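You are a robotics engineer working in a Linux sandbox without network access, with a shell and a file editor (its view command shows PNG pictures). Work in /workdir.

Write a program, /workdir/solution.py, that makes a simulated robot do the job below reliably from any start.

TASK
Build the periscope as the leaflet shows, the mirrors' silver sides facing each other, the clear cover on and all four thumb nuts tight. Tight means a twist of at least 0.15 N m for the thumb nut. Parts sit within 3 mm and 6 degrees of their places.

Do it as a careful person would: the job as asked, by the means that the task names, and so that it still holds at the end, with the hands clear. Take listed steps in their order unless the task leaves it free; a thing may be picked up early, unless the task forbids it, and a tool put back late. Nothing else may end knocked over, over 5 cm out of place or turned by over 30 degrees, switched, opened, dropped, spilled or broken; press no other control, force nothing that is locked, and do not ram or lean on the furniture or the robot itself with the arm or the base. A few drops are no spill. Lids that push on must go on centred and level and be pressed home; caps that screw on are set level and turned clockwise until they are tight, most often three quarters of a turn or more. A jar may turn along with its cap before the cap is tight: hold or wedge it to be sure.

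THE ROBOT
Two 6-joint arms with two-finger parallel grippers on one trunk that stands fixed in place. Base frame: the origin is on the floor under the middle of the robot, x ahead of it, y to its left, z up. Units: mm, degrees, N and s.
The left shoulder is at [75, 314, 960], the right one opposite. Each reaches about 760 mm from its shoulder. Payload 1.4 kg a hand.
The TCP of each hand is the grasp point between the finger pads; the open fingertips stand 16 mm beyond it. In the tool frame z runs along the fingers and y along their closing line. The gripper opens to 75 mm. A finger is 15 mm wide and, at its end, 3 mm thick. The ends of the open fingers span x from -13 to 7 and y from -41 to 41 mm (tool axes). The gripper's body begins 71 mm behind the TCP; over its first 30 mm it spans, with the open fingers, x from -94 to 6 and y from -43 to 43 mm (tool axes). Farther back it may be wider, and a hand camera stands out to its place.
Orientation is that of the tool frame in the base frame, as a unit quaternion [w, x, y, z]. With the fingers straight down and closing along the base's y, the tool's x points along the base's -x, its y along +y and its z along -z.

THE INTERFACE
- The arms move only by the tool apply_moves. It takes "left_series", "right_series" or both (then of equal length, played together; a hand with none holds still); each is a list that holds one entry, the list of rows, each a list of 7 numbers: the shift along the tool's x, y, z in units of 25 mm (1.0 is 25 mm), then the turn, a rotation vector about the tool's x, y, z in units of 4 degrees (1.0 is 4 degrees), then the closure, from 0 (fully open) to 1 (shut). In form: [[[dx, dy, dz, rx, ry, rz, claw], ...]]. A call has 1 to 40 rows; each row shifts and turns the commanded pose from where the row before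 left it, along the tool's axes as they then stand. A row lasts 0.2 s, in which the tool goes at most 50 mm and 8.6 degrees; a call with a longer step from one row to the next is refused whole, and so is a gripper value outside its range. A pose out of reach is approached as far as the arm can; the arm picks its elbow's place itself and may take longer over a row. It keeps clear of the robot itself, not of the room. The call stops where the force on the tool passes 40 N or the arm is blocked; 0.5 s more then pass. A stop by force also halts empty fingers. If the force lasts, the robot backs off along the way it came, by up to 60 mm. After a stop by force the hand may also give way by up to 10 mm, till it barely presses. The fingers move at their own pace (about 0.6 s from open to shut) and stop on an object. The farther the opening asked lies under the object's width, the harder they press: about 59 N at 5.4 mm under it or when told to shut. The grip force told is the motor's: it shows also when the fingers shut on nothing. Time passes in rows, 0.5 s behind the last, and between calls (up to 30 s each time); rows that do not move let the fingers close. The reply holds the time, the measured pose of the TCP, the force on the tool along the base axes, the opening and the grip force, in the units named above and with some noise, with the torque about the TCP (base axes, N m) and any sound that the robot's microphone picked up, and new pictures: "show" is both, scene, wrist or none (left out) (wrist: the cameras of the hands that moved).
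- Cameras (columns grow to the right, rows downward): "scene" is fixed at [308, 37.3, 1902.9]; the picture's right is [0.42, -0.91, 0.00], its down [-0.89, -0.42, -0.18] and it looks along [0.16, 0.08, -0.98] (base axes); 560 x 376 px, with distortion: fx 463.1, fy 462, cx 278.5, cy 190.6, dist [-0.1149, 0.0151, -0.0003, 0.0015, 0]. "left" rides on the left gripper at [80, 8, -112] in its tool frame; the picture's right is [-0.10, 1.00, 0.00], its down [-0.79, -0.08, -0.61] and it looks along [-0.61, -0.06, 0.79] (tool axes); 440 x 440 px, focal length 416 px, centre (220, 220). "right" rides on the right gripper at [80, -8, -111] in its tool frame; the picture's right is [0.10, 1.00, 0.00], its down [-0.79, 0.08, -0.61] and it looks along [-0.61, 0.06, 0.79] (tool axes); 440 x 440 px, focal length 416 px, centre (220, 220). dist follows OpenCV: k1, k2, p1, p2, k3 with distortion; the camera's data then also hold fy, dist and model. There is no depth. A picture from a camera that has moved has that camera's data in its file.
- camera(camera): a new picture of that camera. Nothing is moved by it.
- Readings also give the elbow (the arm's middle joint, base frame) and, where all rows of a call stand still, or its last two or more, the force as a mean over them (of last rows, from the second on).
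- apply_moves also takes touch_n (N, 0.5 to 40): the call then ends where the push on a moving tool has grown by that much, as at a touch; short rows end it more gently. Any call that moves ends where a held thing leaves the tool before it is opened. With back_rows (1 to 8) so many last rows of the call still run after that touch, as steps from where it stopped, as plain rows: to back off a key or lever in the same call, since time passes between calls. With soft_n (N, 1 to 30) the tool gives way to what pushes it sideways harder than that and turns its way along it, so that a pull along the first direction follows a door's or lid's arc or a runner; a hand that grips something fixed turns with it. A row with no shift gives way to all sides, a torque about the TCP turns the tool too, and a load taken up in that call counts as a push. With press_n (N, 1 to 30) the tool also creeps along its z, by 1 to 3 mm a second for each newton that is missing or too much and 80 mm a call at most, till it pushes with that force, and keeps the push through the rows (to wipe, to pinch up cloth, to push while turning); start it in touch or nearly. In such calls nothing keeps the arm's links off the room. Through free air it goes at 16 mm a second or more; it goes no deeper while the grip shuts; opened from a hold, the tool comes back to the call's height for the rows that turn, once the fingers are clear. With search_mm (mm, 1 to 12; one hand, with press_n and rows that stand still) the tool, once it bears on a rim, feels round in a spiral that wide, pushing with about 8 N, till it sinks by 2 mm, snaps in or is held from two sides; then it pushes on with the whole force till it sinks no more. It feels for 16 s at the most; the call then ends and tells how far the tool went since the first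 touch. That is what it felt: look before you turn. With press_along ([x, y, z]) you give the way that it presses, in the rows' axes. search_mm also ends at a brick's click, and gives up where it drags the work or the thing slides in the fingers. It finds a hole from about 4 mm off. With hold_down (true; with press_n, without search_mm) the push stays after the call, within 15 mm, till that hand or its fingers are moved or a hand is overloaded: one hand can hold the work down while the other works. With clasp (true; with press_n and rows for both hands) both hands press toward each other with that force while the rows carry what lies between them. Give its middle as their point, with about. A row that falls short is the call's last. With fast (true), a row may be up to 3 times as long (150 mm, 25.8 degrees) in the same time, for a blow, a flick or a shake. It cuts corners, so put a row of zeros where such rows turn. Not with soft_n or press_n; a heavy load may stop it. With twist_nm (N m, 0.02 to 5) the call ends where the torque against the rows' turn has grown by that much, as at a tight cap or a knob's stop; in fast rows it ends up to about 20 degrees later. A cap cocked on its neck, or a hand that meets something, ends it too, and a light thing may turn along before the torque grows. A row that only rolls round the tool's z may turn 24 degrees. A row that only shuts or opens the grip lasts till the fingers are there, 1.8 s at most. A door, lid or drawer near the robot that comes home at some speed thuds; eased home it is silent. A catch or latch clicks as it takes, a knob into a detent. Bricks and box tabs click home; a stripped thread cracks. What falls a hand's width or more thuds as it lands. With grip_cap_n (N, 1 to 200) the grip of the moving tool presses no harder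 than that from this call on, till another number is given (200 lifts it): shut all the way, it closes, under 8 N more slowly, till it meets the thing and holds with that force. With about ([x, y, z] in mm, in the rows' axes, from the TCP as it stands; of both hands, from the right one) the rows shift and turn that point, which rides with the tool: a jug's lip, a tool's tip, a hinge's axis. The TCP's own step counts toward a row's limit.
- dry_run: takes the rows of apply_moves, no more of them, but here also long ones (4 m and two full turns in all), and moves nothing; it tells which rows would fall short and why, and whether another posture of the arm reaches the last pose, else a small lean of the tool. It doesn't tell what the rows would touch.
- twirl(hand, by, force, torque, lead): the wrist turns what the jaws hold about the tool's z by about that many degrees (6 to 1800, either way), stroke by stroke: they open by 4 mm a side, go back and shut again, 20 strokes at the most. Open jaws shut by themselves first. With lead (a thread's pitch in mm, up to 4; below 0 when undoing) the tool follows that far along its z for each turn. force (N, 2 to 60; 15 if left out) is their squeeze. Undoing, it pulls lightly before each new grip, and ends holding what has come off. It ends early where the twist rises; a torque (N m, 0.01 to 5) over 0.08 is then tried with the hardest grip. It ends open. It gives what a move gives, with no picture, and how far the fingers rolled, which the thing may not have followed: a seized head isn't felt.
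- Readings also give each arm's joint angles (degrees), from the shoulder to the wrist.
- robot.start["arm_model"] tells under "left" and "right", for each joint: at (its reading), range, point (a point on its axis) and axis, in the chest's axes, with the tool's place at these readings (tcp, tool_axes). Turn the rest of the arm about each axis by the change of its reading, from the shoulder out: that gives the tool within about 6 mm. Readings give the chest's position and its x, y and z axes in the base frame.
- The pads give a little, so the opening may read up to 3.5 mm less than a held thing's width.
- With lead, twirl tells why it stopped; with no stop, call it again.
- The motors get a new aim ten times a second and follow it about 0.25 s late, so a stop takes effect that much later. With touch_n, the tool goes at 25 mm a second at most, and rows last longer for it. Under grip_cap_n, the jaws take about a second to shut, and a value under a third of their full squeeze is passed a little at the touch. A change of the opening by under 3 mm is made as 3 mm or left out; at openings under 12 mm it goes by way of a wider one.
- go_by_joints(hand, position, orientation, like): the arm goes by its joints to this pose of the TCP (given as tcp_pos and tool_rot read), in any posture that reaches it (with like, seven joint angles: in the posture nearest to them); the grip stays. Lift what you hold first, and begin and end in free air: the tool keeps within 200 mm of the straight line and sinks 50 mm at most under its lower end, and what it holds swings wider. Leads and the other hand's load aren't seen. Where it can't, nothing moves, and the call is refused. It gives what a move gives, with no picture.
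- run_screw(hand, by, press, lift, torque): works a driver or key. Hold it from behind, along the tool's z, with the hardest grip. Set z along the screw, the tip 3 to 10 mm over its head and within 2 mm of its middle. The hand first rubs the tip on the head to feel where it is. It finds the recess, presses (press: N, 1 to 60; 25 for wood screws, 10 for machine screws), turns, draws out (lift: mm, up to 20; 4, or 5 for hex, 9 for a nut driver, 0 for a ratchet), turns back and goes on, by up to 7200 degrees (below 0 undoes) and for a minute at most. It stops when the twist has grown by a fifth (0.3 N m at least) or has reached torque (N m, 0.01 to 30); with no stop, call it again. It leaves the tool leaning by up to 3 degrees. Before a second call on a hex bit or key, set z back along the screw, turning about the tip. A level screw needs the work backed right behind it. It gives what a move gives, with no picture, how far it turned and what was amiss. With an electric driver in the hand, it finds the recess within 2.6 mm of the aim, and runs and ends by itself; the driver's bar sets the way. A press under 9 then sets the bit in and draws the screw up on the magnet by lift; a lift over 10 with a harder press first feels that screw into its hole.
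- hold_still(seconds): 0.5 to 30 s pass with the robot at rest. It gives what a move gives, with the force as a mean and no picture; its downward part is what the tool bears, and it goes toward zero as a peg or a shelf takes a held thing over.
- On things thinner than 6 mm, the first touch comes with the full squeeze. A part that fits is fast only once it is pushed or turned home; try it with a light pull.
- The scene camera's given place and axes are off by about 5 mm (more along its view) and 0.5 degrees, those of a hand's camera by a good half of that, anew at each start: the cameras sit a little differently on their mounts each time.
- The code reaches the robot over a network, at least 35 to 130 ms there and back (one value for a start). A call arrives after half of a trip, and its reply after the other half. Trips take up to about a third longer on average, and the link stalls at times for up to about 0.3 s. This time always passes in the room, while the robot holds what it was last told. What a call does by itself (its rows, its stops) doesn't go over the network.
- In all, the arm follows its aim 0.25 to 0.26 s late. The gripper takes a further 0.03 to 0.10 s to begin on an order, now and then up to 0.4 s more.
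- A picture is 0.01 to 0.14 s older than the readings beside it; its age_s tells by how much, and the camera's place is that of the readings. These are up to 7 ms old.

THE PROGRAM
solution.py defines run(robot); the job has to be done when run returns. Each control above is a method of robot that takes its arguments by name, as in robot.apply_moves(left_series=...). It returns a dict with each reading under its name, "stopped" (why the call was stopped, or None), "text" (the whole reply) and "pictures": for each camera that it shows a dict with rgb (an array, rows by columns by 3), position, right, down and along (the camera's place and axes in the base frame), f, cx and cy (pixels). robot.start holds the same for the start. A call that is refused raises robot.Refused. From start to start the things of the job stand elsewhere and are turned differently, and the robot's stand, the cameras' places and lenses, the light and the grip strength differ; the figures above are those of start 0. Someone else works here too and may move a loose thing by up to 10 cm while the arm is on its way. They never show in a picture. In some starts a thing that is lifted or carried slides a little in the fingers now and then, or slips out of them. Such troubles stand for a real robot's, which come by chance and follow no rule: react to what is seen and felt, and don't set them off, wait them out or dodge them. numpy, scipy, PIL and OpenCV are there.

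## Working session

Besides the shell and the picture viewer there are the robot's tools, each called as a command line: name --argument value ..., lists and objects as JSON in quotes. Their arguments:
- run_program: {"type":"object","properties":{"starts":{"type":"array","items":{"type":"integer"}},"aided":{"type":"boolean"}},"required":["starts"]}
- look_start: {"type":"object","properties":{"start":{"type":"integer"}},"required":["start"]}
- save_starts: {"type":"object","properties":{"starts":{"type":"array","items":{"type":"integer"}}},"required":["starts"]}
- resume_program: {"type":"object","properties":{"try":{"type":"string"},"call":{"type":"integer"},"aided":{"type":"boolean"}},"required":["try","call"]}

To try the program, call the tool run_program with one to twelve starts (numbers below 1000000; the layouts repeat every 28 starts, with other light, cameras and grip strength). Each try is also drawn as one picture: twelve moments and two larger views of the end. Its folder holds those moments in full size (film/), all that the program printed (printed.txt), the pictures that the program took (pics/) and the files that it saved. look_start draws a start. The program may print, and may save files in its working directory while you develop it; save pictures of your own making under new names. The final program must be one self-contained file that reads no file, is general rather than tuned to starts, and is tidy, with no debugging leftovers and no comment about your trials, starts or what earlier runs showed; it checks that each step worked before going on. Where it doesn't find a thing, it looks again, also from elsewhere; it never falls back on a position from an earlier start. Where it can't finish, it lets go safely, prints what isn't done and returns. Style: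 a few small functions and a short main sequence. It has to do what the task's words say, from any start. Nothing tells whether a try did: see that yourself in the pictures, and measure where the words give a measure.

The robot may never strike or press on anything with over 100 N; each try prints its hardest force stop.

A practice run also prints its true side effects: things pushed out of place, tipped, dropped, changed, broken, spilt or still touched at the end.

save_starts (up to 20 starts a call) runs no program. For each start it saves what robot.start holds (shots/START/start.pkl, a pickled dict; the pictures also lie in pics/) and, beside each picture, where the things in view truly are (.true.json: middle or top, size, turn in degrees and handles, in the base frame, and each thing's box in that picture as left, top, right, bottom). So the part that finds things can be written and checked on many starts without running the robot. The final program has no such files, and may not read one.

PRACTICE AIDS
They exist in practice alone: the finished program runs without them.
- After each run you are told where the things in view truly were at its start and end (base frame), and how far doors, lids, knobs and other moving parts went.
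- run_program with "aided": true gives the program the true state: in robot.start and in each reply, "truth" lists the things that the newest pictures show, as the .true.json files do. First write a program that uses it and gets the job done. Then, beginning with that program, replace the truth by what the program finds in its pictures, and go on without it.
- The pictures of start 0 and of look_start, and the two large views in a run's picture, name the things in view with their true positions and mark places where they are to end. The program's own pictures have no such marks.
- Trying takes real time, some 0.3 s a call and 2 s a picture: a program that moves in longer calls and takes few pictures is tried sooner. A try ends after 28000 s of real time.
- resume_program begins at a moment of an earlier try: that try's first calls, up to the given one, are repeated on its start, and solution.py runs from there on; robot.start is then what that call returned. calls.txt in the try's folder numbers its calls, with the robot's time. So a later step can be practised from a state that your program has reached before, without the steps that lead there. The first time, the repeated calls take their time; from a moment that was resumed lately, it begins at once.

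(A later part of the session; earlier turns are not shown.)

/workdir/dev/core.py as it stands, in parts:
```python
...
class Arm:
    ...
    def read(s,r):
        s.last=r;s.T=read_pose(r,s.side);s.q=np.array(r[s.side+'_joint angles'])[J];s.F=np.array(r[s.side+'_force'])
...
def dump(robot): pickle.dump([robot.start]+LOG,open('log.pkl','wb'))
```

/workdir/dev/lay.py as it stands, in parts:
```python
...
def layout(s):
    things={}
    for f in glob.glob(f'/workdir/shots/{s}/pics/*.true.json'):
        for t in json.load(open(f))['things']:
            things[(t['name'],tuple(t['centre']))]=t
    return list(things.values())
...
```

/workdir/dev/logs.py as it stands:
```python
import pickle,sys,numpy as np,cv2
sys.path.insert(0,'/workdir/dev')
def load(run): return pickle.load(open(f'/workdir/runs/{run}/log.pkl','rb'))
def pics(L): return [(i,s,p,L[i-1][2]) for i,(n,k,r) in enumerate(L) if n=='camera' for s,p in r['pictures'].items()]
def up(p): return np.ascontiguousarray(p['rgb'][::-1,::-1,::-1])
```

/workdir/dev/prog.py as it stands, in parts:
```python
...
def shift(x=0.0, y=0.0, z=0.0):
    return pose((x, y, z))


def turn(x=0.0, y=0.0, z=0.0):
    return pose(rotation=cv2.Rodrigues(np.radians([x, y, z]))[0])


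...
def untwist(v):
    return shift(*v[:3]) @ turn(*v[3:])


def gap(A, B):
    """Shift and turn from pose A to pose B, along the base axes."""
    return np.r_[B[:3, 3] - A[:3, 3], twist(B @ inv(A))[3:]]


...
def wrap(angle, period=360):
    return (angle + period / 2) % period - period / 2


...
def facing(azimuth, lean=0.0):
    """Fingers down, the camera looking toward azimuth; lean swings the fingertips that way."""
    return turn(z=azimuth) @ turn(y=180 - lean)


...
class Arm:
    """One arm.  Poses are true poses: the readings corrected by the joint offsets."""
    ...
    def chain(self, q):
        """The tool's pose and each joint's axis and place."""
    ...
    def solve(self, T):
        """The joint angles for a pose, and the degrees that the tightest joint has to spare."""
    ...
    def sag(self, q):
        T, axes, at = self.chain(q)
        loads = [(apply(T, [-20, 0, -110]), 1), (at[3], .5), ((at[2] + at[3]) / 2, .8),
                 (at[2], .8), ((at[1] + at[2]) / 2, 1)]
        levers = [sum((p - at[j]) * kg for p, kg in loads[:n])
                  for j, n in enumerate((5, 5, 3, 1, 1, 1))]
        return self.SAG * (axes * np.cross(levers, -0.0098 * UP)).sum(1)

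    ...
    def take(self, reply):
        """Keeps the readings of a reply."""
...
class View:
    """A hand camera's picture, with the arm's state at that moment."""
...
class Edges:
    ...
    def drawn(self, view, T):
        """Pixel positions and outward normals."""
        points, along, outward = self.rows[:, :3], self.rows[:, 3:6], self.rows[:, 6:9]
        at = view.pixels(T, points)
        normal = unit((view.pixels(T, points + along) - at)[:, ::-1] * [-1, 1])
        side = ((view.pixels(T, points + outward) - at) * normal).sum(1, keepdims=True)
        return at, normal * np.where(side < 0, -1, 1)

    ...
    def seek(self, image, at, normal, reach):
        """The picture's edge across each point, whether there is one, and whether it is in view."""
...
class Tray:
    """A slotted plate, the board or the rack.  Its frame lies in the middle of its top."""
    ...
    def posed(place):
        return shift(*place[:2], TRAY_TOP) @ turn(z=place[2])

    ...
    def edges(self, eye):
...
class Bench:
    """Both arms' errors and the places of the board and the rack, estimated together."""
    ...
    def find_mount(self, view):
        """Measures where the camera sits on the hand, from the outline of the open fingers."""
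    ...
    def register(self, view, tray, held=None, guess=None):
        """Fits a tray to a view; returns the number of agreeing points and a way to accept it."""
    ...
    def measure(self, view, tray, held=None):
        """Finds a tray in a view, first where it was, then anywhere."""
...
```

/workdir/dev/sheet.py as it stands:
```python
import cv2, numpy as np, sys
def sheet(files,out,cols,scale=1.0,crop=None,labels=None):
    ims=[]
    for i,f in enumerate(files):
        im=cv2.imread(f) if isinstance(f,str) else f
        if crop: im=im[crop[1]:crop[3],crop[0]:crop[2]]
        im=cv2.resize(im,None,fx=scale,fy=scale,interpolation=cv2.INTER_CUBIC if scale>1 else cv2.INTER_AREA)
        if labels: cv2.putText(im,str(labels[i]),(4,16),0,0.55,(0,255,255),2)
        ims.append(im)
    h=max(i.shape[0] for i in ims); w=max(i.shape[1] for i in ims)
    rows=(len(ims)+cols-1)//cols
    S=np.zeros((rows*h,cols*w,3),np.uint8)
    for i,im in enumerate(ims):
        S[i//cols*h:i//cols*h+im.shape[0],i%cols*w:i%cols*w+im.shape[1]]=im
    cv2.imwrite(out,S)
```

View /workdir/v/a.png

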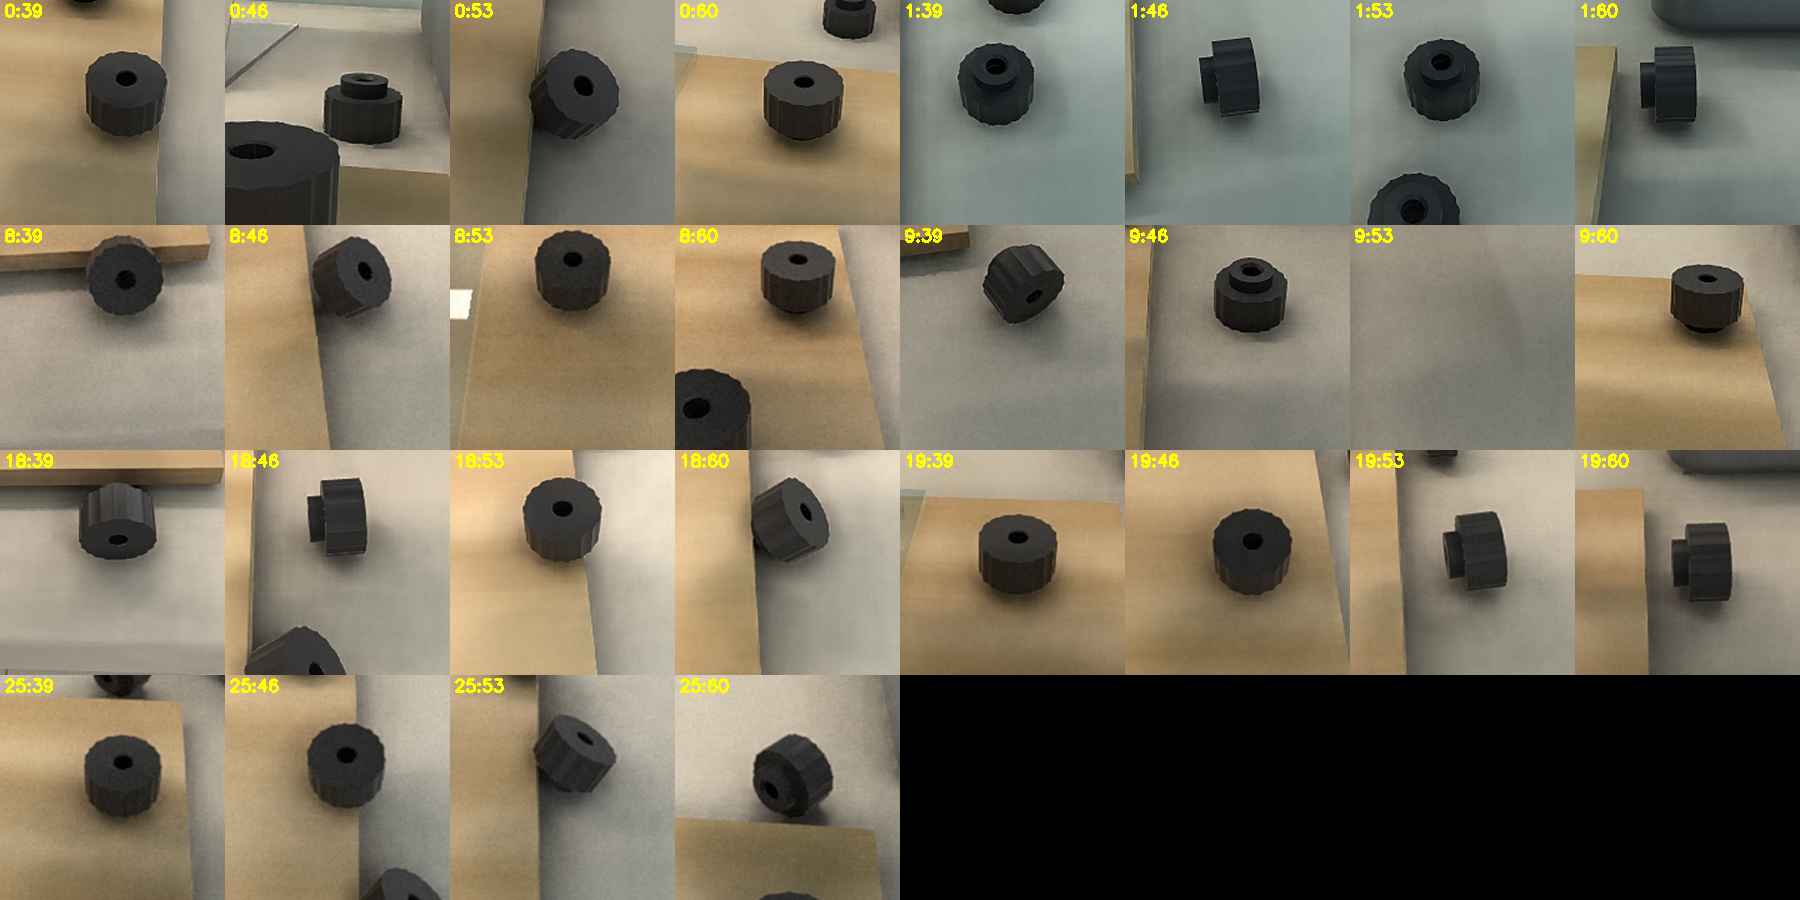

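```bash
cd /workdir && for d in runs/007_*; do echo -n "$d: "; grep -E "measure|mount" $d/dbg.txt | awk '{if($2=="mount") printf "M%s ",substr($3,1,1); else printf "%s%s%s:%s ",$1,$3,substr($4,1,1),substr($5,1,1)}'; grep offsets $d/dbg.txt | cut -d' ' -f3- | tr '\n' ' '; echo; done; python - <<'E'
import sys,glob;sys.path.insert(0,'/workdir/dev')
from sheet import *
f=sorted(glob.glob('/workdir/runs/007_start0/o*.jpg'))+sorted(glob.glob('/workdir/runs/007_start26/o*.jpg'))
sheet(f,'/workdir/v/a.png',6,.7)
E
```

```text
runs/007_start0: MT [4]lb:T [4]lr:T [7]lb:T [7]lr:F [10]lb:T [10]lr:F MT [14]rb:T [17]rb:F [ 0.   -0.39 -1.23 -1.35  0.08 -0.36] [-0.72 -1.48 -0.43  0.48 -1.42 -1.19] 
runs/007_start1: MT [4]lb:F [4]lr:T [7]lb:T [7]lr:F [10]lb:T [10]lr:T MT [14]rb:T [17]rb:T [ 0.2  -0.53 -0.97  0.78 -0.24  5.2 ] [ 2.18 -0.6  -0.85 -1.25  3.   -0.52] 
runs/007_start10: MT [4]lb:F [4]lr:T [7]lb:T [7]lr:F [10]lb:T [10]lr:T MT [14]rb:T [17]rb:T [-0.02 -0.37 -1.33 -0.22  1.8   1.24] [-0.49 -0.73 -0.57 -0.92 -1.44  0.64] 
runs/007_start16: MT [4]lb:F [4]lr:T [7]lb:T [7]lr:F [10]lb:T [10]lr:T MT [14]rb:T [17]rb:T [ 0.01 -0.95 -1.03 -0.13  0.43 -0.85] [ 0.65 -0.45 -0.93 -0.01  1.27 -3.41] 
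runs/007_start18: MT [4]lb:F [4]lr:T [7]lb:T [7]lr:T [10]lb:T [10]lr:T MT [14]rb:T [17]rb:T [-0.   -0.61 -0.84 -0.12  0.68  0.14] [ 1.06 -0.51 -0.84 -0.93  2.05 -1.08] 
runs/007_start19: MT [4]lb:F [4]lr:T [7]lb:T [7]lr:T [10]lb:T [10]lr:T MT [14]rb:T [17]rb:T [ 0.08 -0.56 -1.12 -0.8  -0.14  2.2 ] [-0.76 -0.33 -1.03  0.29 -1.05 -0.16] 
runs/007_start21: MT [4]lb:F [4]lr:T [7]lb:T [7]lr:T [10]lb:T [10]lr:T MT [14]rb:T [17]rb:T [ 0.11 -0.26 -1.7  -0.55 -0.8  -1.33] [-0.55 -0.42 -0.97 -0.62 -1.04 -0.35] 
runs/007_start25: MT [4]lb:F [4]lr:T [7]lb:T [7]lr:T [10]lb:T [10]lr:T MT [14]rb:T [17]rb:T [ 0.02 -0.44 -1.18 -0.91  0.32 -2.52] [-0.01 -0.18 -1.13 -0.48  0.16 -1.06] 
runs/007_start26: MT [4]lb:F [4]lr:T [7]lb:T [7]lr:T [10]lb:T [10]lr:T MT [14]rb:T [17]rb:T [-0.07 -0.66 -0.79  1.05 -1.79  1.51] [ 1.26 -0.28 -1.55 -0.66  0.48  0.94] 
runs/007_start4: MF [4]lb:F [4]lr:T MT [7]lb:F [7]lr:T [10]lb:F [10]lr:T MT [14]rb:T [17]rb:T [ 0.01 -0.74 -0.99 -0.03 -1.7  -1.58] [ 0.02 -0.44 -0.87 -0.32  1.77  1.42] 
runs/007_start8: MT [4]lb:F [4]lr:T [7]lb:T [7]lr:T [10]lb:T [10]lr:T MT [14]rb:T [17]rb:T [-0.02 -0.52 -1.52 -2.49 -0.02  1.05] [ 0.04 -0.79 -1.07 -2.85 -0.32 -2.44] 
runs/007_start9: MT [4]lb:F [4]lr:T [7]lb:T [7]lr:F [10]lb:F [10]lr:T MT [14]rb:T [17]rb:T [-0.01 -0.83 -0.97 -2.07 -3.06  0.24] [-0.01 -1.07 -0.83 -3.1   0.79 -2.66] 
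```

View /workdir/v/a.png

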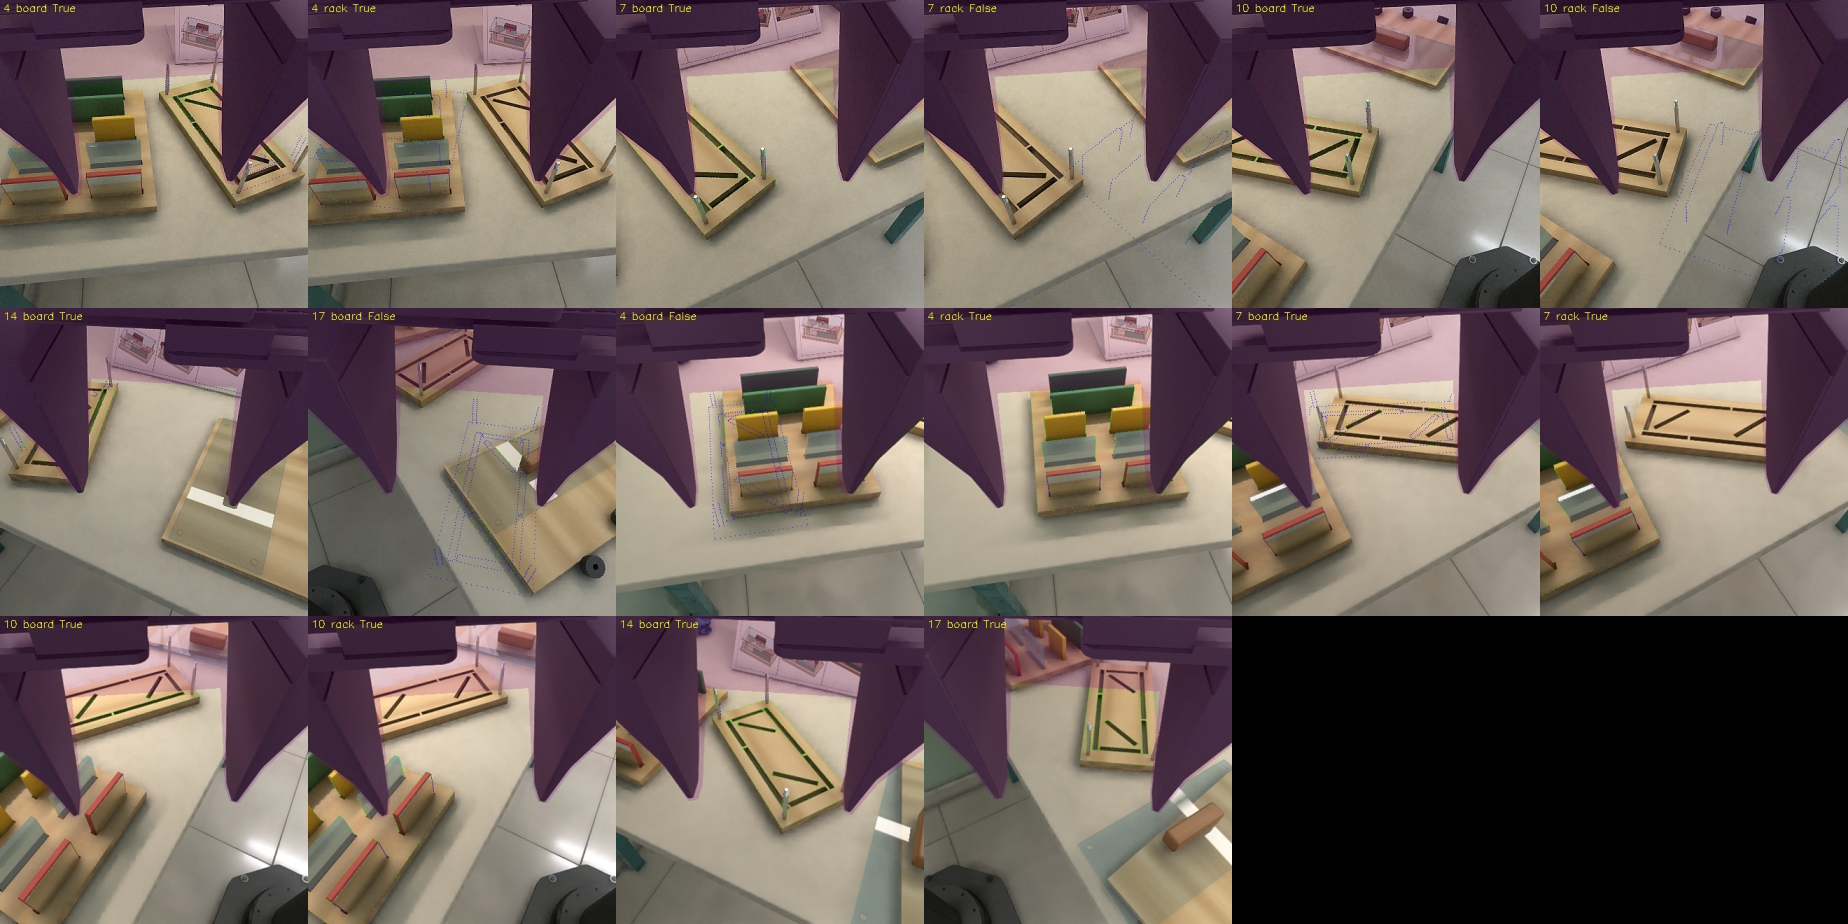

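```bash
cd /workdir && python - <<'E'
import sys;sys.path.insert(0,'/workdir/dev')
from logs import *;from sheet import sheet
ims=[];lab=[]
for s in (0,4,10,16,21,26):
    P=pics(load(f'007_start{s}'))
    for i,_,p,_ in P[-10:-8]:
        ims.append(up(p));lab.append(f'{s}:{i}')
sheet(ims,'/workdir/v/a.png',4,1,labels=lab)
E
```

```text
(no output)
```

View /workdir/v/a.png

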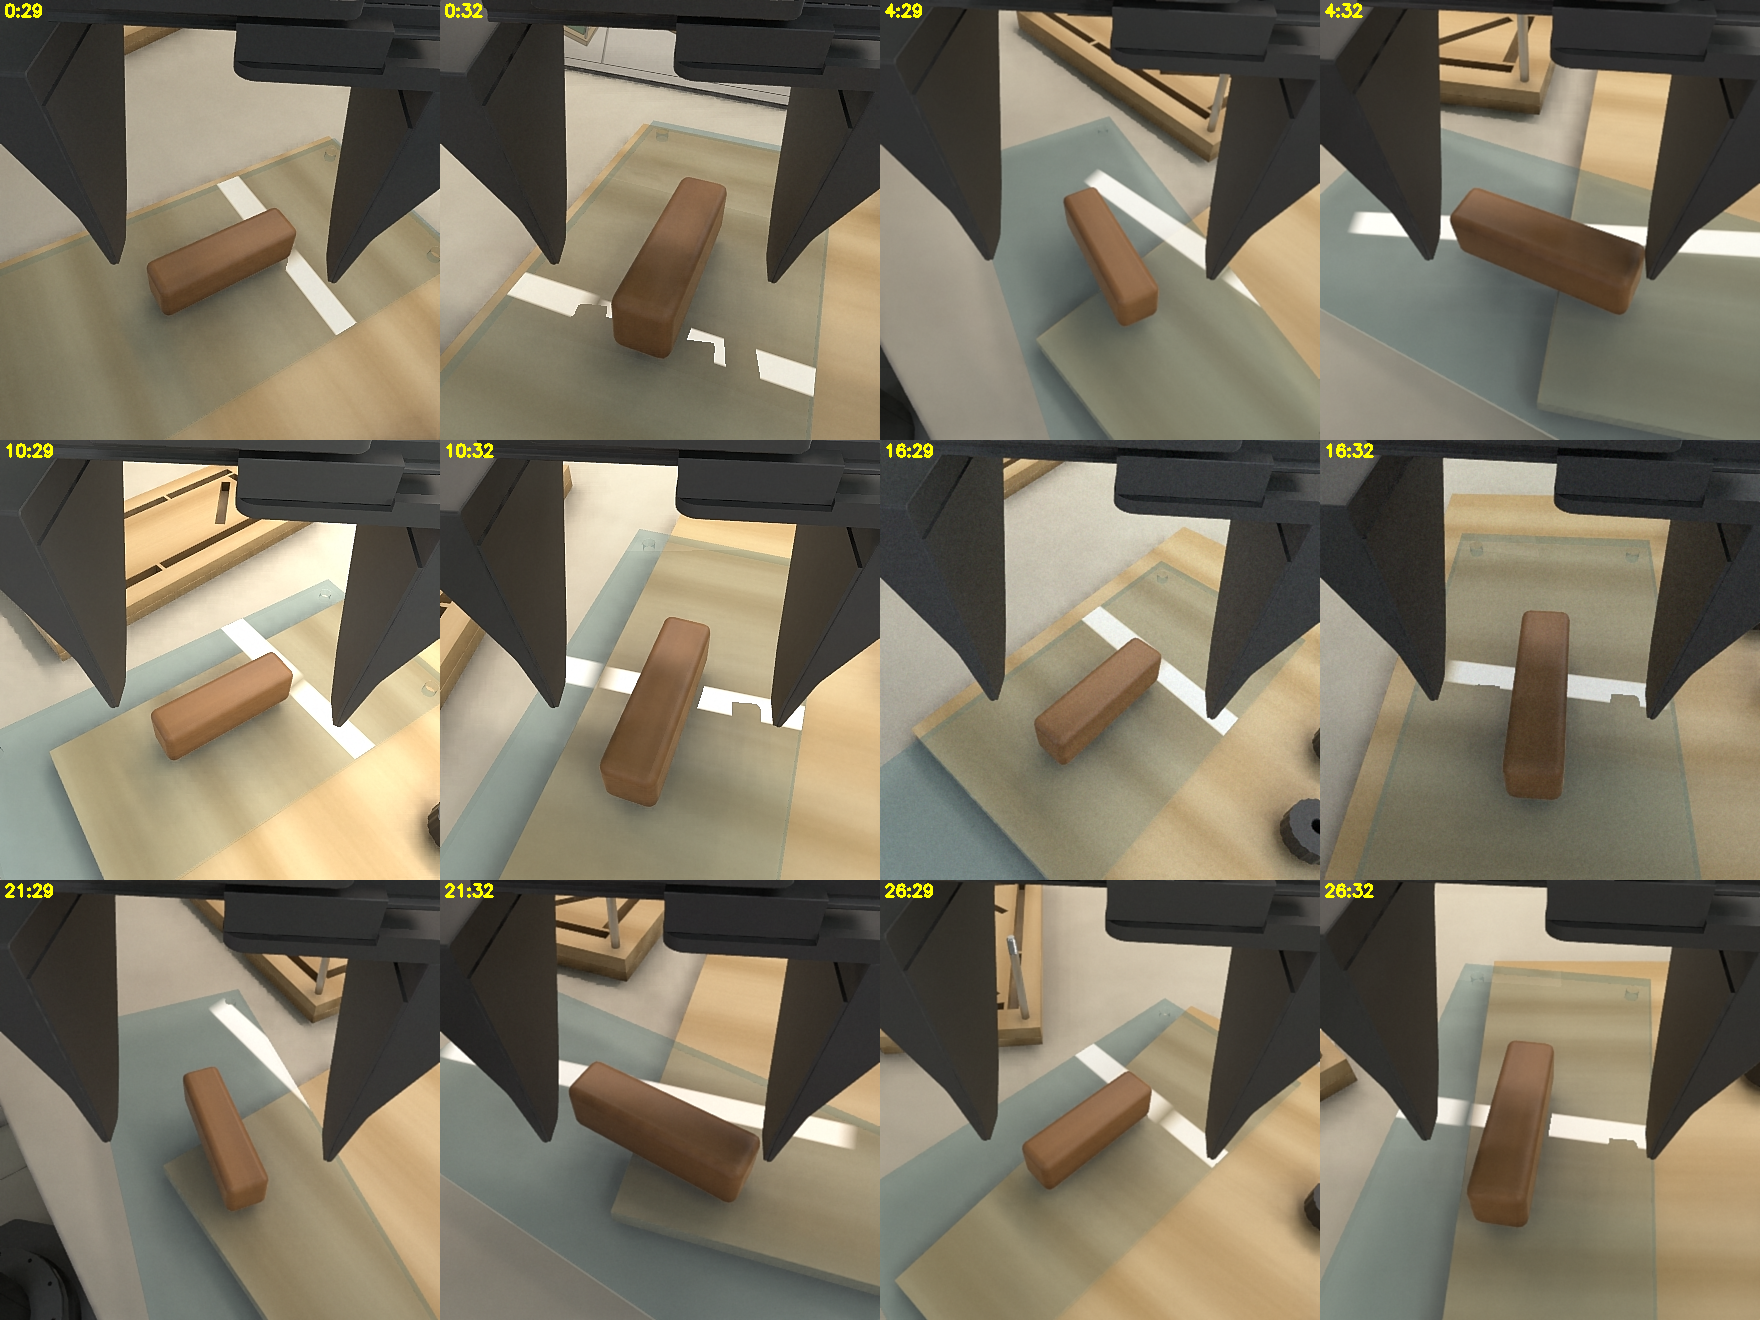

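```bash
cd /workdir && cat > dev/replay.py <<'E'
import sys;sys.path.insert(0,'/workdir/dev')
from logs import *
import prog as P, lay, os
from prog import *
np.set_printoptions(precision=2,suppress=True,linewidth=200)
class R: pass
def views(run,upto=18):
    """calibrate on the first pictures, return bench and all views"""
    L=load(run);r=R();r.start=L[0][2];b=Bench(r);V={};ok={}
    for i,side,p,rep in pics(L):
        arm=getattr(b,side);arm.take(rep);v=View(arm,p)
        if not ok.get(side): ok[side]=b.find_mount(v);v=View(arm,p)
        if i<=upto:
            b.measure(v,b.board)
            if side=='left': b.measure(v,b.rack)
        V[i]=v
    return b,V
def overlay(view,edges,T,txt='',s=1):
    im=np.uint8(np.where(np.isnan(view.clear),view.rgb*.8+[25,0,25],view.rgb))[:,:,::-1]
    im=cv2.resize(im,None,fx=s,fy=s,interpolation=cv2.INTER_CUBIC)
    if edges is not None and len(edges.rows):
        at,n=edges.drawn(view,T);f,g,iv=edges.seek(view.clear,at,n,2)
        for p,q,ok,i in zip(at,f,g,iv):
            if i: cv2.circle(im,tuple(np.round((p+.5)*s-.5).astype(int)),1,(0,255,0) if ok and norm(p-q)<1.3 else (255,0,0),-1)
    im=im[::-1,::-1].copy();cv2.putText(im,txt,(4,16),0,.5,(0,255,255),1);return im
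E
cat > dev/c0.py <<'E'
from replay import *
from multiprocessing import Pool
def f(s):
    b,V=views(f'007_start{s}');b.robot=None
    for a in(b.left,b.right): a.robot=None;a.reply=None
    return s,[(i,v.arm.side,v.rgb.astype(np.uint8),v.bent,v.opening,v.f,v.centre,v.camera,v.arm.mount,np.isnan(v.clear[...,0])) for i,v in V.items()],b.board.place.copy()
if __name__=='__main__':
    D={s:(v,p) for s,v,p in Pool(6).map(f,[0,1,4,8,9,10,16,18,19,21,25,26])}
    pickle.dump(D,open('/workdir/dev/d007.pkl','wb'))
    for s in D: print(s,D[s][1],[t['centre'][:2]+[t['yaw']] for t in lay.get(lay.layout(s),'grooved')])
E
cat >> dev/replay.py <<'E'
class Still(View):
    camera=None
    def __init__(s,t):
        s.i,s.side,rgb,s.bent,s.opening,s.f,s.centre,s.camera,s.mount,m=t
        s.rgb=rgb.astype(np.float32);s.clear=s.rgb.copy();s.clear[m]=np.nan
def stills():
    D=pickle.load(open('/workdir/dev/d007.pkl','rb'))
    return {s:[Still(t) for t in D[s][0]] for s in D}
E
rm -f dev/fits.pkl dev/fits2.pkl dev/fsets.pkl; nproc; cd dev && time OMP_NUM_THREADS=1 python c0.py
```

```text
2
0 [566.33 163.76  18.2 ] [[558.0, 157.0, -163.0]]
1 [550.46  81.53 -55.14] [[552.0, 76.0, -56.0]]
4 [ 507.45 -129.35   88.53] [[504.0, -125.0, 89.0]]
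8 [552.44  18.64  81.94] [[537.0, 22.0, -97.0]]
9 [607.     0.03  60.37] [[590.0, 11.0, -118.0]]
10 [584.46 -54.22   3.86] [[582.0, -55.0, 4.0]]
16 [578.87  33.85  12.84] [[578.0, 37.0, -167.0]]
18 [492.02 107.84 -21.28] [[492.0, 107.0, 158.0]]
19 [581.64   0.16  43.63] [[580.0, 3.0, 44.0]]
21 [554.46 -67.08  83.4 ] [[550.0, -65.0, 84.0]]
25 [496.3   57.62 -63.08] [[492.0, 59.0, -63.0]]
26 [563.27 -16.33  54.05] [[563.0, -25.0, 53.0]]
real	0m51.352s
user	1m39.462s
sys	0m0.764s
```

```bash
cd /workdir/dev && cat > c1.py <<'E'
from replay import *
from multiprocessing import Pool
def f(run):
    s=int(run.split('start')[1]);Lo=lay.layout(s);tb=lay.get(Lo,'grooved')[0];tr=lay.get(Lo,'rack')[0]
    L=load(run);r=R();r.start=L[0][2];b=Bench(r);ok={};out=[]
    for i,side,p,rep in pics(L):
        if run.startswith('007') and i>18: break
        arm=getattr(b,side);arm.take(rep);v=View(arm,p)
        if not ok.get(side): ok[side]=b.find_mount(v);v=View(arm,p)
        for t,tt,dy in((b.board,tb,0),(b.rack,tr,90)):
            if t is b.rack and side=='right': continue
            if t.seen is not None:
                res=b.register(v,t)
                if res[0]<100: continue
                res[1]()
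            elif not b.measure(v,t): continue
            yaw=t.place[2]+wrap(tt['yaw']+dy-t.place[2],180)
            true=Tray.posed(np.r_[tt['centre'][:2],yaw])@inv(t.seen)@arm.pose
            out.append((side,t.name,arm.q.copy(),arm.reading.copy(),true,arm.sag(arm.q)))
    return run,out
if __name__=='__main__':
    runs=['005_start12','005_start7','005_start23']+[f'007_start{s}' for s in[0,1,4,8,9,10,16,18,19,21,25,26]]
    D=dict(Pool(2).map(f,[r for r in runs if os.path.exists(f'/workdir/runs/{r}/log.pkl')],1));pickle.dump(D,open('d_true.pkl','wb'))
    for run,o in D.items():
        for side in('left','right'):
            G=[gap(turn(z=-q[0])@A,turn(z=-q[0])@B) for sd,n,q,A,B,_ in o if sd==side]
            if G: print(run,side,len(G),np.mean(G,0),np.std(G,0))
E
OMP_NUM_THREADS=1 python c1.py
```

```text
multiprocessing.pool.RemoteTraceback: 
"""
Traceback (most recent call last):
  File "/workdir/dev/c1.py", line 5, in f
    L=load(run);r=R();r.start=L[0][2];b=Bench(r);ok={};out=[]
                              ~~~~^^^
KeyError: 2
"""

The above exception was the direct cause of the following exception:

Traceback (most recent call last):
  File "/workdir/dev/c1.py", line 23, in <module>
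    D=dict(Pool(2).map(f,[r for r in runs if os.path.exists(f'/workdir/runs/{r}/log.pkl')],1));pickle.dump(D,open('d_true.pkl','wb'))
           ~~~~~~~~~~~^^^^^^^^^^^^^^^^^^^^^^^^^^^^^^^^^^^^^^^^^^^^^^^^^^^^^^^^^^^^^^^^^^^^^^^
KeyError: 2
```

```bash
cd /workdir/dev && python - <<'E'
import pickle
L=pickle.load(open('../runs/005_start12/log.pkl','rb'))
print(type(L),len(L));
for x in L[:3]: print(type(x), list(x.keys())[:30] if isinstance(x,dict) else x)
E
cat t1.py | head -20
```

```text
<class 'list'> 60
<class 'dict'> ['stopped', 'text', 'time_s', 'left_tcp_pos', 'left_tool_rot', 'left_force', 'left_wrist_torque', 'left_opening', 'left_grasp_force', 'left_joint angles', 'left_elbow', 'right_tcp_pos', 'right_tool_rot', 'right_force', 'right_wrist_torque', 'right_opening', 'right_grasp_force', 'right_joint angles', 'right_elbow', 'chest position', 'chest axes', 'truth', 'pictures', 'arm_model']
<class 'dict'> ['stopped', 'text', 'time_s', 'left_tcp_pos', 'left_tool_rot', 'left_force', 'left_wrist_torque', 'left_opening', 'left_grasp_force', 'left_joint angles', 'left_elbow', 'right_tcp_pos', 'right_tool_rot', 'right_force', 'right_wrist_torque', 'right_opening', 'right_grasp_force', 'right_joint angles', 'right_elbow', "right joints allow a turn about the tool's z of", 'chest position', 'chest axes', 'truth', 'pictures', 'cmd', 'tag', 'side']
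<class 'dict'> ['stopped', 'text', 'time_s', 'left_tcp_pos', 'left_tool_rot', 'left_force', 'left_wrist_torque', 'left_opening', 'left_grasp_force', 'left_joint angles', 'left_elbow', 'right_tcp_pos', 'right_tool_rot', 'right_force', 'right_wrist_torque', 'right_opening', 'right_grasp_force', 'right_joint angles', 'right_elbow', "left joints allow a turn about the tool's z of", 'chest position', 'chest axes', 'truth', 'pictures', 'cmd', 'tag', 'side']
import sys,time,json,pickle;sys.path.insert(0,'/workdir/dev')
import prog;from prog import *
from sheet import sheet
np.set_printoptions(precision=2,suppress=True,linewidth=200)
class Fake:
    def __init__(s,start): s.start=start
_fit=prog.fit;LAST=[]
def fit2(view,edges,frame,*a,**k):
    o=_fit(view,edges,frame,*a,**k);LAST[:]=[view,edges,frame(o[0]),o[2],o[3]];return o
prog.fit=fit2
def overlay(view,edges,T,txt='',s=1):
    im=np.uint8(np.where(np.isnan(view.clear),view.rgb*.5+[60,0,60],view.rgb))[:,:,::-1]
    im=cv2.resize(im,None,fx=s,fy=s,interpolation=cv2.INTER_CUBIC)
    at,n=edges.drawn(view,T);f,g,iv=edges.seek(view.clear,at,n,2)
    for p,q,ok,i in zip(at,f,g,iv):
        if i: cv2.circle(im,tuple(np.round((p+.5)*s-.5).astype(int)),1,(0,255,0) if ok and norm(p-q)<1.3 else (255,0,0),-1)
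    im=im[::-1,::-1].copy();cv2.putText(im,txt,(4,16),0,.5,(0,255,255),1);return im
if __name__=='__main__':
  ims=[]
  for st in(12,7,23):
```

```bash
cd /workdir/dev && python - <<'E'
s=open('logs.py').read()
s=s.replace("def load(run): return pickle.load(open(f'/workdir/runs/{run}/log.pkl','rb'))","""def load(run):
    L=pickle.load(open(f'/workdir/runs/{run}/log.pkl','rb'))
    if isinstance(L[0],dict):
        L=[('start',{},L[0])]+[x for r in L[1:] for x in(('hold',{},r),('camera',{},dict(r,pictures={r['side']:r['pictures'][r['side']]})))]
    return L""")
open('logs.py','w').write(s)
E
OMP_NUM_THREADS=1 python c1.py 2>&1 | tail -32
```

```text
multiprocessing.pool.RemoteTraceback: 
"""
Traceback (most recent call last):
  File "/workdir/dev/c1.py", line 5, in f
    L=load(run);r=R();r.start=L[0][2];b=Bench(r);ok={};out=[]
  File "/workdir/dev/logs.py", line 6, in load
    L=[('start',{},L[0])]+[x for r in L[1:] for x in(('hold',{},r),('camera',{},dict(r,pictures={r['side']:r['pictures'][r['side']]})))]
                                                                                                           ~~~~~~~~~~~~~^^^^^^^^^^^
KeyError: 'right'
"""

The above exception was the direct cause of the following exception:

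Traceback (most recent call last):
  File "/workdir/dev/c1.py", line 23, in <module>
    D=dict(Pool(2).map(f,[r for r in runs if os.path.exists(f'/workdir/runs/{r}/log.pkl')],1));pickle.dump(D,open('d_true.pkl','wb'))
           ~~~~~~~~~~~^^^^^^^^^^^^^^^^^^^^^^^^^^^^^^^^^^^^^^^^^^^^^^^^^^^^^^^^^^^^^^^^^^^^^^^
KeyError: 'right'
```

```bash
cd /workdir/dev && sed -i "s/for r in L\[1:\] for x/for r in L[1:] if r['side'] in r['pictures'] for x/" logs.py && OMP_NUM_THREADS=1 python c1.py 2>&1 | tail -32
```

```text
005_start12 left 27 [-0.69 -2.53 -0.63 -0.84 -2.21  2.62] [1.28 3.79 1.4  0.37 0.4  0.39]
005_start7 left 27 [-1.72  2.85 -2.39  1.26  2.01 -0.47] [1.21 3.2  2.42 0.31 0.23 0.2 ]
005_start7 right 16 [-2.47 -1.59 -3.11  0.2   0.85 -0.89] [0.64 1.24 1.12 0.11 0.11 0.14]
005_start23 left 28 [ 1.26 -3.84  0.79  1.18 -3.76 -1.46] [1.74 6.05 2.21 0.37 0.33 0.18]
005_start23 right 16 [-7.17 -9.47 -5.11  1.05  3.39  3.09] [3.21 1.43 1.75 0.28 0.5  0.21]
007_start0 left 4 [-0.36 -0.24 -1.01 -0.13 -1.43  0.11] [0.24 1.16 0.43 0.1  0.09 0.15]
007_start1 left 4 [ 1.88  1.3   0.17  0.17  0.92 -5.88] [1.84 1.37 0.16 0.09 0.1  0.17]
007_start1 right 1 [ 0.93  2.43 -1.62 -3.13 -1.03  1.74] [0. 0. 0. 0. 0. 0.]
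007_start4 left 3 [-1.22  0.27 -0.23  1.59 -0.21  1.17] [0.44 0.99 1.44 0.25 0.05 0.14]
007_start4 right 2 [-1.97 -0.07 -1.35 -1.74 -0.04 -0.97] [0.56 0.4  0.71 0.16 0.03 0.02]
007_start8 left 3 [-0.22 -4.01 -0.37 -0.13 -3.   -0.93] [0.75 3.6  1.   0.27 0.03 0.1 ]
007_start9 left 2 [ 0.77  0.56 -0.74  2.96 -2.36 -1.27] [1.3  1.32 1.07 0.19 0.04 0.17]
007_start10 left 2 [-0.78 -1.65 -0.13 -1.96 -0.38 -1.37] [0.25 1.51 0.39 0.12 0.15 0.25]
007_start10 right 2 [-1.6   1.67 -1.98  1.54 -0.61 -0.97] [0.15 0.09 0.54 0.06 0.12 0.03]
007_start16 left 4 [-1.67 -0.32  1.49 -0.49 -0.53  0.67] [0.48 0.49 0.46 0.07 0.04 0.06]
007_start16 right 2 [ 0.21 -0.06 -0.71 -1.31  0.23  4.21] [0.87 0.02 0.35 0.17 0.21 0.03]
007_start18 left 4 [-0.44 -0.31 -0.86 -0.77 -0.02 -0.47] [0.63 0.86 0.72 0.15 0.1  0.18]
007_start18 right 2 [-0.45  1.46 -1.24 -2.05 -0.68  1.4 ] [0.77 0.47 0.54 0.11 0.09 0.06]
007_start19 left 4 [ 0.46 -0.07 -0.4   0.02 -0.92 -2.44] [1.01 0.93 0.5  0.1  0.05 0.17]
007_start19 right 2 [-2.    0.52 -1.41  1.1   0.52 -0.19] [0.15 0.3  0.26 0.13 0.06 0.01]
007_start21 left 5 [-1.73 -2.14  0.92  0.73 -0.88  1.18] [1.32 1.67 0.29 0.06 0.06 0.21]
007_start21 right 2 [-1.57  1.03 -1.76  1.12 -0.42  0.42] [0.49 0.04 0.08 0.02 0.04 0.03]
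007_start25 left 4 [-1.33 -1.34 -0.74 -0.43 -0.93  2.69] [1.14 0.85 0.46 0.2  0.03 0.09]
007_start25 right 2 [-1.32  1.57 -1.86 -0.13 -0.17  1.12] [0.07 0.38 0.35 0.21 0.21 0.1 ]
007_start26 left 5 [-0.14  2.89  0.09  1.72  1.17 -2.31] [0.78 1.53 0.83 0.2  0.08 0.18]
007_start26 right 2 [-0.86  3.02  0.11 -0.42 -0.88 -0.76] [0.63 0.94 0.39 0.08 0.1  0.  ]
```

```bash
cd /workdir/dev && cat > c2.py <<'E'
from replay import *
from scipy.optimize import least_squares
D=pickle.load(open('d_true.pkl','rb'))
r=R();r.start=load('007_start0')[0][2];b=Bench(r)
for run in list(D)[:3]:
  for side in('left','right'):
    o=[x for x in D[run] if x[0]==side and x[1]=='board'];arm=getattr(b,side)
    if len(o)<5: continue
    c=np.array(lay.get(lay.layout(int(run.split('start')[1])),'grooved')[0]['centre'])
    for name,sj,st in(('joints',[2,3,3,5,5,5],[1e-3]*6),('tool',[1e-3]*6,[5,5,5,5,5,5]),('both',[2,3,3,5,5,5],[5]*6)):
      for sg in(1,0):
        def res(v):
            W=shift(*c)@shift(v[12],v[13])@turn(z=v[14])@shift(*-c)
            return np.r_[np.ravel([gap(arm.chain(q+sg*s+v[:6])[0]@untwist(v[6:12]),W@B)*[1,1,1,4,4,4] for _,_,q,A,B,s in o]),v[:6]/sj,v[6:12]/st,v[12:]/.35]
        f=least_squares(res,np.zeros(15));e=f.fun[:-15].reshape(-1,6)/[1,1,1,4,4,4]
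        print(run,side,name,sg,len(o),'rms',np.sqrt((e**2).mean(0)),f.x[:6] if name!='tool' else '',f.x[6:12] if name!='joints' else '',f.x[12:])
E
OMP_NUM_THREADS=1 python c2.py
```

```text
005_start12 left joints 1 17 rms [1.38 1.38 1.41 0.13 0.22 0.17] [-0.43 -2.26  1.71 -3.26  0.42 -3.21]  [ 0.97 -0.69  0.35]
005_start12 left joints 0 17 rms [1.34 1.17 1.92 0.14 0.26 0.17] [-0.42 -1.68  3.01 -3.25  0.4  -3.21]  [ 1.04 -0.74  0.37]
005_start12 left tool 1 17 rms [2.83 2.7  2.34 2.31 2.29 0.33]  [ 0.24 -2.86 -7.76  0.82 -2.01 -2.86] [-2.14  4.67  0.4 ]
005_start12 left tool 0 17 rms [1.76 1.34 1.44 1.21 1.13 0.24]  [ 0.91 -2.23  1.16  0.53 -1.15 -2.69] [2.03 1.87 0.23]
005_start12 left both 1 17 rms [1.18 1.17 1.3  0.1  0.2  0.16] [-0.42 -2.09  1.51 -3.26  0.46 -1.53] [ 1.47 -0.1  -0.44 -0.01  0.05 -1.45] [ 0.8  -0.54  0.1 ]
005_start12 left both 0 17 rms [1.27 1.27 1.64 0.11 0.23 0.16] [-0.41 -1.32  2.93 -3.4   0.48 -1.45] [ 0.67  0.02 -2.23 -0.01 -0.23 -1.46] [ 0.92 -0.61  0.05]
005_start7 left joints 1 17 rms [0.86 0.82 0.98 0.15 0.16 0.1 ] [ 0.04  1.06 -3.11  2.24 -1.37  0.53]  [-0.62  0.37  0.24]
005_start7 left joints 0 17 rms [0.91 1.02 0.67 0.11 0.14 0.1 ] [ 0.03  1.66 -1.8   2.26 -1.42  0.5 ]  [-0.55  0.32  0.27]
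005_start7 left tool 1 17 rms [2.14 2.01 1.23 0.78 0.77 0.15]  [-1.91  2.74 -5.38 -0.84  0.11  0.91] [-3.8  -0.14 -0.19]
005_start7 left tool 0 17 rms [1.56 1.72 1.6  1.52 1.35 0.17]  [-0.96  3.39  3.92 -1.05  1.13  1.21] [ 0.18 -3.06 -0.51]
005_start7 left both 1 17 rms [0.85 0.73 0.92 0.11 0.13 0.09] [ 0.    0.84 -2.9   2.12 -1.43  0.36] [-0.38  0.27  0.72  0.05  0.23  0.15] [-0.56  0.34  0.22]
005_start7 left both 0 17 rms [0.79 0.74 0.71 0.1  0.12 0.1 ] [ 0.01  1.61 -1.52  2.07 -1.43  0.43] [-1.12  0.37 -0.82  0.05 -0.05  0.14] [-0.43  0.26  0.17]
005_start7 right joints 1 16 rms [0.67 0.52 0.69 0.12 0.14 0.15] [-0.33 -0.19 -1.28  0.36 -0.24  0.37]  [0.09 0.04 0.19]
005_start7 right joints 0 16 rms [0.74 0.81 0.85 0.12 0.13 0.14] [-0.34  0.46 -0.03  0.45 -0.17  0.32]  [0.21 0.12 0.22]
005_start7 right tool 1 16 rms [1.98 1.42 1.1  0.66 0.78 0.17]  [-1.61  0.65 -6.78 -0.32 -0.44  0.93] [-2.85 -1.05 -0.06]
005_start7 right tool 0 16 rms [1.4  1.4  1.14 0.5  0.54 0.16]  [-0.26 -0.25  3.08  0.21  0.4   0.75] [0.97 2.03 0.15]
005_start7 right both 1 16 rms [0.64 0.51 0.7  0.09 0.11 0.15] [-0.32 -0.21 -1.11  0.15 -0.24  0.11] [ 0.05 -0.15 -0.61  0.05  0.11  0.23] [0.07 0.02 0.24]
005_start7 right both 0 16 rms [0.63 0.56 0.79 0.06 0.13 0.14] [-0.31  0.57  0.32  0.03 -0.23  0.04] [-0.68 -0.29 -2.31  0.06 -0.11  0.27] [0.19 0.1  0.28]
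005_start23 left joints 1 18 rms [1.33 1.65 1.17 0.14 0.23 0.12] [-1.49 -3.29  2.81 -5.01 -1.3   0.82]  [ 1.02 -0.49 -0.73]
005_start23 left joints 0 18 rms [1.25 1.41 1.67 0.16 0.34 0.13] [-1.5  -2.71  4.11 -5.   -1.35  0.75]  [ 1.07 -0.53 -0.66]
005_start23 left tool 1 18 rms [3.43 4.08 3.61 2.94 3.74 0.46]  [  0.72  -1.02 -10.05   0.85  -3.03   1.56] [-3.13  7.33 -0.18]
005_start23 left tool 0 18 rms [2.04 2.74 2.31 1.95 2.53 0.34]  [ 1.22  0.69 -1.12  0.42 -2.27  2.15] [ 1.03  4.82 -0.72]
005_start23 left both 1 18 rms [1.17 1.07 1.11 0.14 0.19 0.11] [-1.48 -3.02  2.53 -4.95 -1.38  0.58] [ 1.79  0.47 -0.88  0.18 -0.03  0.22] [ 0.78 -0.36 -0.71]
005_start23 left both 0 18 rms [1.22 1.12 1.44 0.19 0.25 0.12] [-1.48 -2.25  3.99 -5.18 -1.38  0.54] [ 1.07  0.45 -2.86  0.18 -0.27  0.19] [ 0.88 -0.42 -0.65]
005_start23 right joints 1 16 rms [0.84 1.18 1.17 0.16 0.16 0.15] [-1.35  1.5  -3.62  3.67 -1.51 -3.68]  [-0.59 -0.38 -0.66]
005_start23 right joints 0 16 rms [1.04 1.2  0.92 0.17 0.16 0.15] [-1.35  2.17 -2.38  3.76 -1.43 -3.72]  [-0.48 -0.3  -0.63]
005_start23 right tool 1 16 rms [1.69 1.76 1.39 1.02 0.91 0.28]  [-1.81 -1.51 -4.96 -0.53  1.33 -0.69] [-1.15  1.95 -2.28]
005_start23 right tool 0 16 rms [3.44 3.26 1.86 1.92 1.77 0.4 ]  [ 0.36 -1.07  4.75 -0.11  2.48 -0.33] [ 2.13  5.07 -2.54]
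005_start23 right both 1 16 rms [0.66 1.14 1.12 0.14 0.15 0.16] [-1.31  1.27 -3.13  3.27 -1.52 -2.13] [-0.61 -0.99 -0.35  0.09  0.21 -1.37] [-0.48 -0.27 -0.81]
005_start23 right both 0 16 rms [0.61 1.12 0.96 0.15 0.16 0.14] [-1.29  2.07 -1.76  3.24 -1.49 -2.19] [-1.29 -1.11 -1.99  0.09 -0.05 -1.34] [-0.37 -0.19 -0.76]
```

```bash
cd /workdir/dev && cat > c3.py <<'E'
from replay import *
from scipy.optimize import least_squares
D=pickle.load(open('d_true.pkl','rb'))
r=R();r.start=load('007_start0')[0][2];b=Bench(r);F=[]
for run in list(D):
  for side in('left','right'):
    o=[x for x in D[run] if x[0]==side];arm=getattr(b,side)
    if len(o)<3: continue
    s=int(run.split('start')[1]);Lo=lay.layout(s)
    C={'board':np.array(lay.get(Lo,'grooved')[0]['centre']),'rack':np.array(lay.get(Lo,'rack')[0]['centre'])}
    def res(v):
        W={n:shift(*c)@shift(v[k],v[k+1])@turn(z=v[k+2])@shift(*-c) for (n,c),k in zip(C.items(),(6,9))}
        return np.r_[np.ravel([gap(arm.chain(q+s+v[:6])[0],W[n]@B)*[1,1,1,4,4,4] for _,n,q,A,B,s in o]),v[:6]/5,v[6:]/.3]
    f=least_squares(res,np.zeros(12));F.append((arm,f.x[:6]))
    a2=Arm(type('R',(),dict(start=load(run)[0][2])),side,np.zeros(12))
    print(run,side,f.x[:6],'start',gap(a2.reading,a2.chain(a2.bent+f.x[:6])[0])[:3])
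print(np.sqrt(np.mean([x**2 for a,x in F],0)))
for rad in(200,250,300,350,400,450):
  row=[]
  for z in(760,850,950,1000):
    E=[]
    for arm,x in F:
        T=shift(*(arm.root*[1,1,0]+[rad,0,z]))@facing(0);q=arm.solve(T)[0]
        E.append(gap(T,arm.chain(q+arm.sag(q)+x)[0])[:3])
    row.append(f'{np.mean(E,0).round(1)}{np.std(E,0).round(1)}')
  print(rad,*row)
E
OMP_NUM_THREADS=1 python c3.py
```

```text
005_start12 left [ 0.03 -2.08  1.13 -2.85  0.59 -2.75] start [ 1.14 -3.87 -2.68]
005_start7 left [-0.1   0.92 -2.74  1.96 -1.17  0.43] start [ 0.09  4.02 -0.23]
005_start7 right [-0.33 -0.2  -1.27  0.36 -0.24  0.38] start [-0.59 -1.41 -0.51]
005_start23 left [-1.   -3.32  2.62 -4.7  -1.18  1.  ] start [ 2.95  1.05 -4.55]
005_start23 right [-1.36  1.56 -3.72  3.72 -1.51 -3.76] start [-1.28 -8.    3.03]
007_start0 left [-0.13 -1.64  0.19 -1.51  0.07 -0.44] start [ 0.56 -1.53 -1.2 ]
007_start1 left [-0.54  0.58 -2.26  1.01 -0.17  5.31] start [2.   2.52 0.62]
007_start4 left [-0.61 -0.8  -0.66 -0.32 -1.62 -1.7 ] start [ 0.07  1.1  -1.49]
007_start8 left [-0.82 -2.98  1.37 -2.86  0.01  0.14] start [ 2.44 -3.22 -0.87]
007_start16 left [ 0.25 -1.12 -0.79 -0.17  0.42 -0.45] start [-1.27 -1.74  1.06]
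007_start18 left [ 0.25 -0.44 -0.97 -0.16  0.7   0.61] start [ 0.23 -1.14 -1.25]
007_start19 left [-0.39 -1.16 -0.35 -0.94 -0.09  2.  ] start [ 0.97 -0.05 -0.63]
007_start21 left [-0.55 -1.36 -0.36 -0.71 -0.8  -1.63] start [-0.74 -2.12  0.56]
007_start25 left [ 0.27 -1.27 -0.16 -1.03  0.34 -2.44] start [-0.58 -2.58 -1.3 ]
007_start26 left [-0.54  0.58 -2.26  1.26 -1.69  1.96] start [-1.45  3.12  1.42]
[0.59 1.59 1.74 2.06 0.91 2.18]
200 [ 4.2 -0.2  1.5][0.9 2.3 0.7] [ 0.7 -0.1  0.3][0.9 2.3 2.2] [-0.5 -0.1 -0.6][1.3 2.3 3.2] [-0.6 -0.1 -0.6][1.6 2.3 3.3]
250 [ 3.2 -0.5  1.5][1.1 2.3 1.1] [ 0.5 -0.5  0.5][1.  2.3 1.4] [-0.6 -0.5 -0.3][1.3 2.3 2.2] [-0.6 -0.5 -0.4][1.5 2.3 2.2]
300 [ 2.1 -0.8  1.2][1.5 2.4 1.7] [ 0.2 -0.8  0.4][1.2 2.4 1.1] [-0.5 -0.8 -0.3][1.5 2.4 1.4] [-0.4 -0.8 -0.3][1.7 2.4 1.4]
350 [ 1.2 -1.1  0.8][2.  2.6 2.2] [-0.1 -1.1  0.1][1.7 2.6 1.5] [-0.4 -1.1 -0.4][1.9 2.6 1.3] [-0.  -1.1 -0.3][2.3 2.6 1.3]
400 [ 0.4 -1.4  0.2][2.8 2.8 2.8] [-0.3 -1.4 -0.4][2.5 2.8 2.2] [ 0.  -1.4 -0.6][2.9 2.8 2.1] [ 0.8 -1.4 -0.1][3.6 2.8 2.5]
450 [-0.2 -1.8 -0.6][4.1 3.  3.4] [-0.1 -1.8 -1. ][3.9 3.  3.1] [-8.4 -1.7 -4.9][5.1 3.  3.5] [-28.2  -1.6 -17.4][4.8 2.9 3.3]
```

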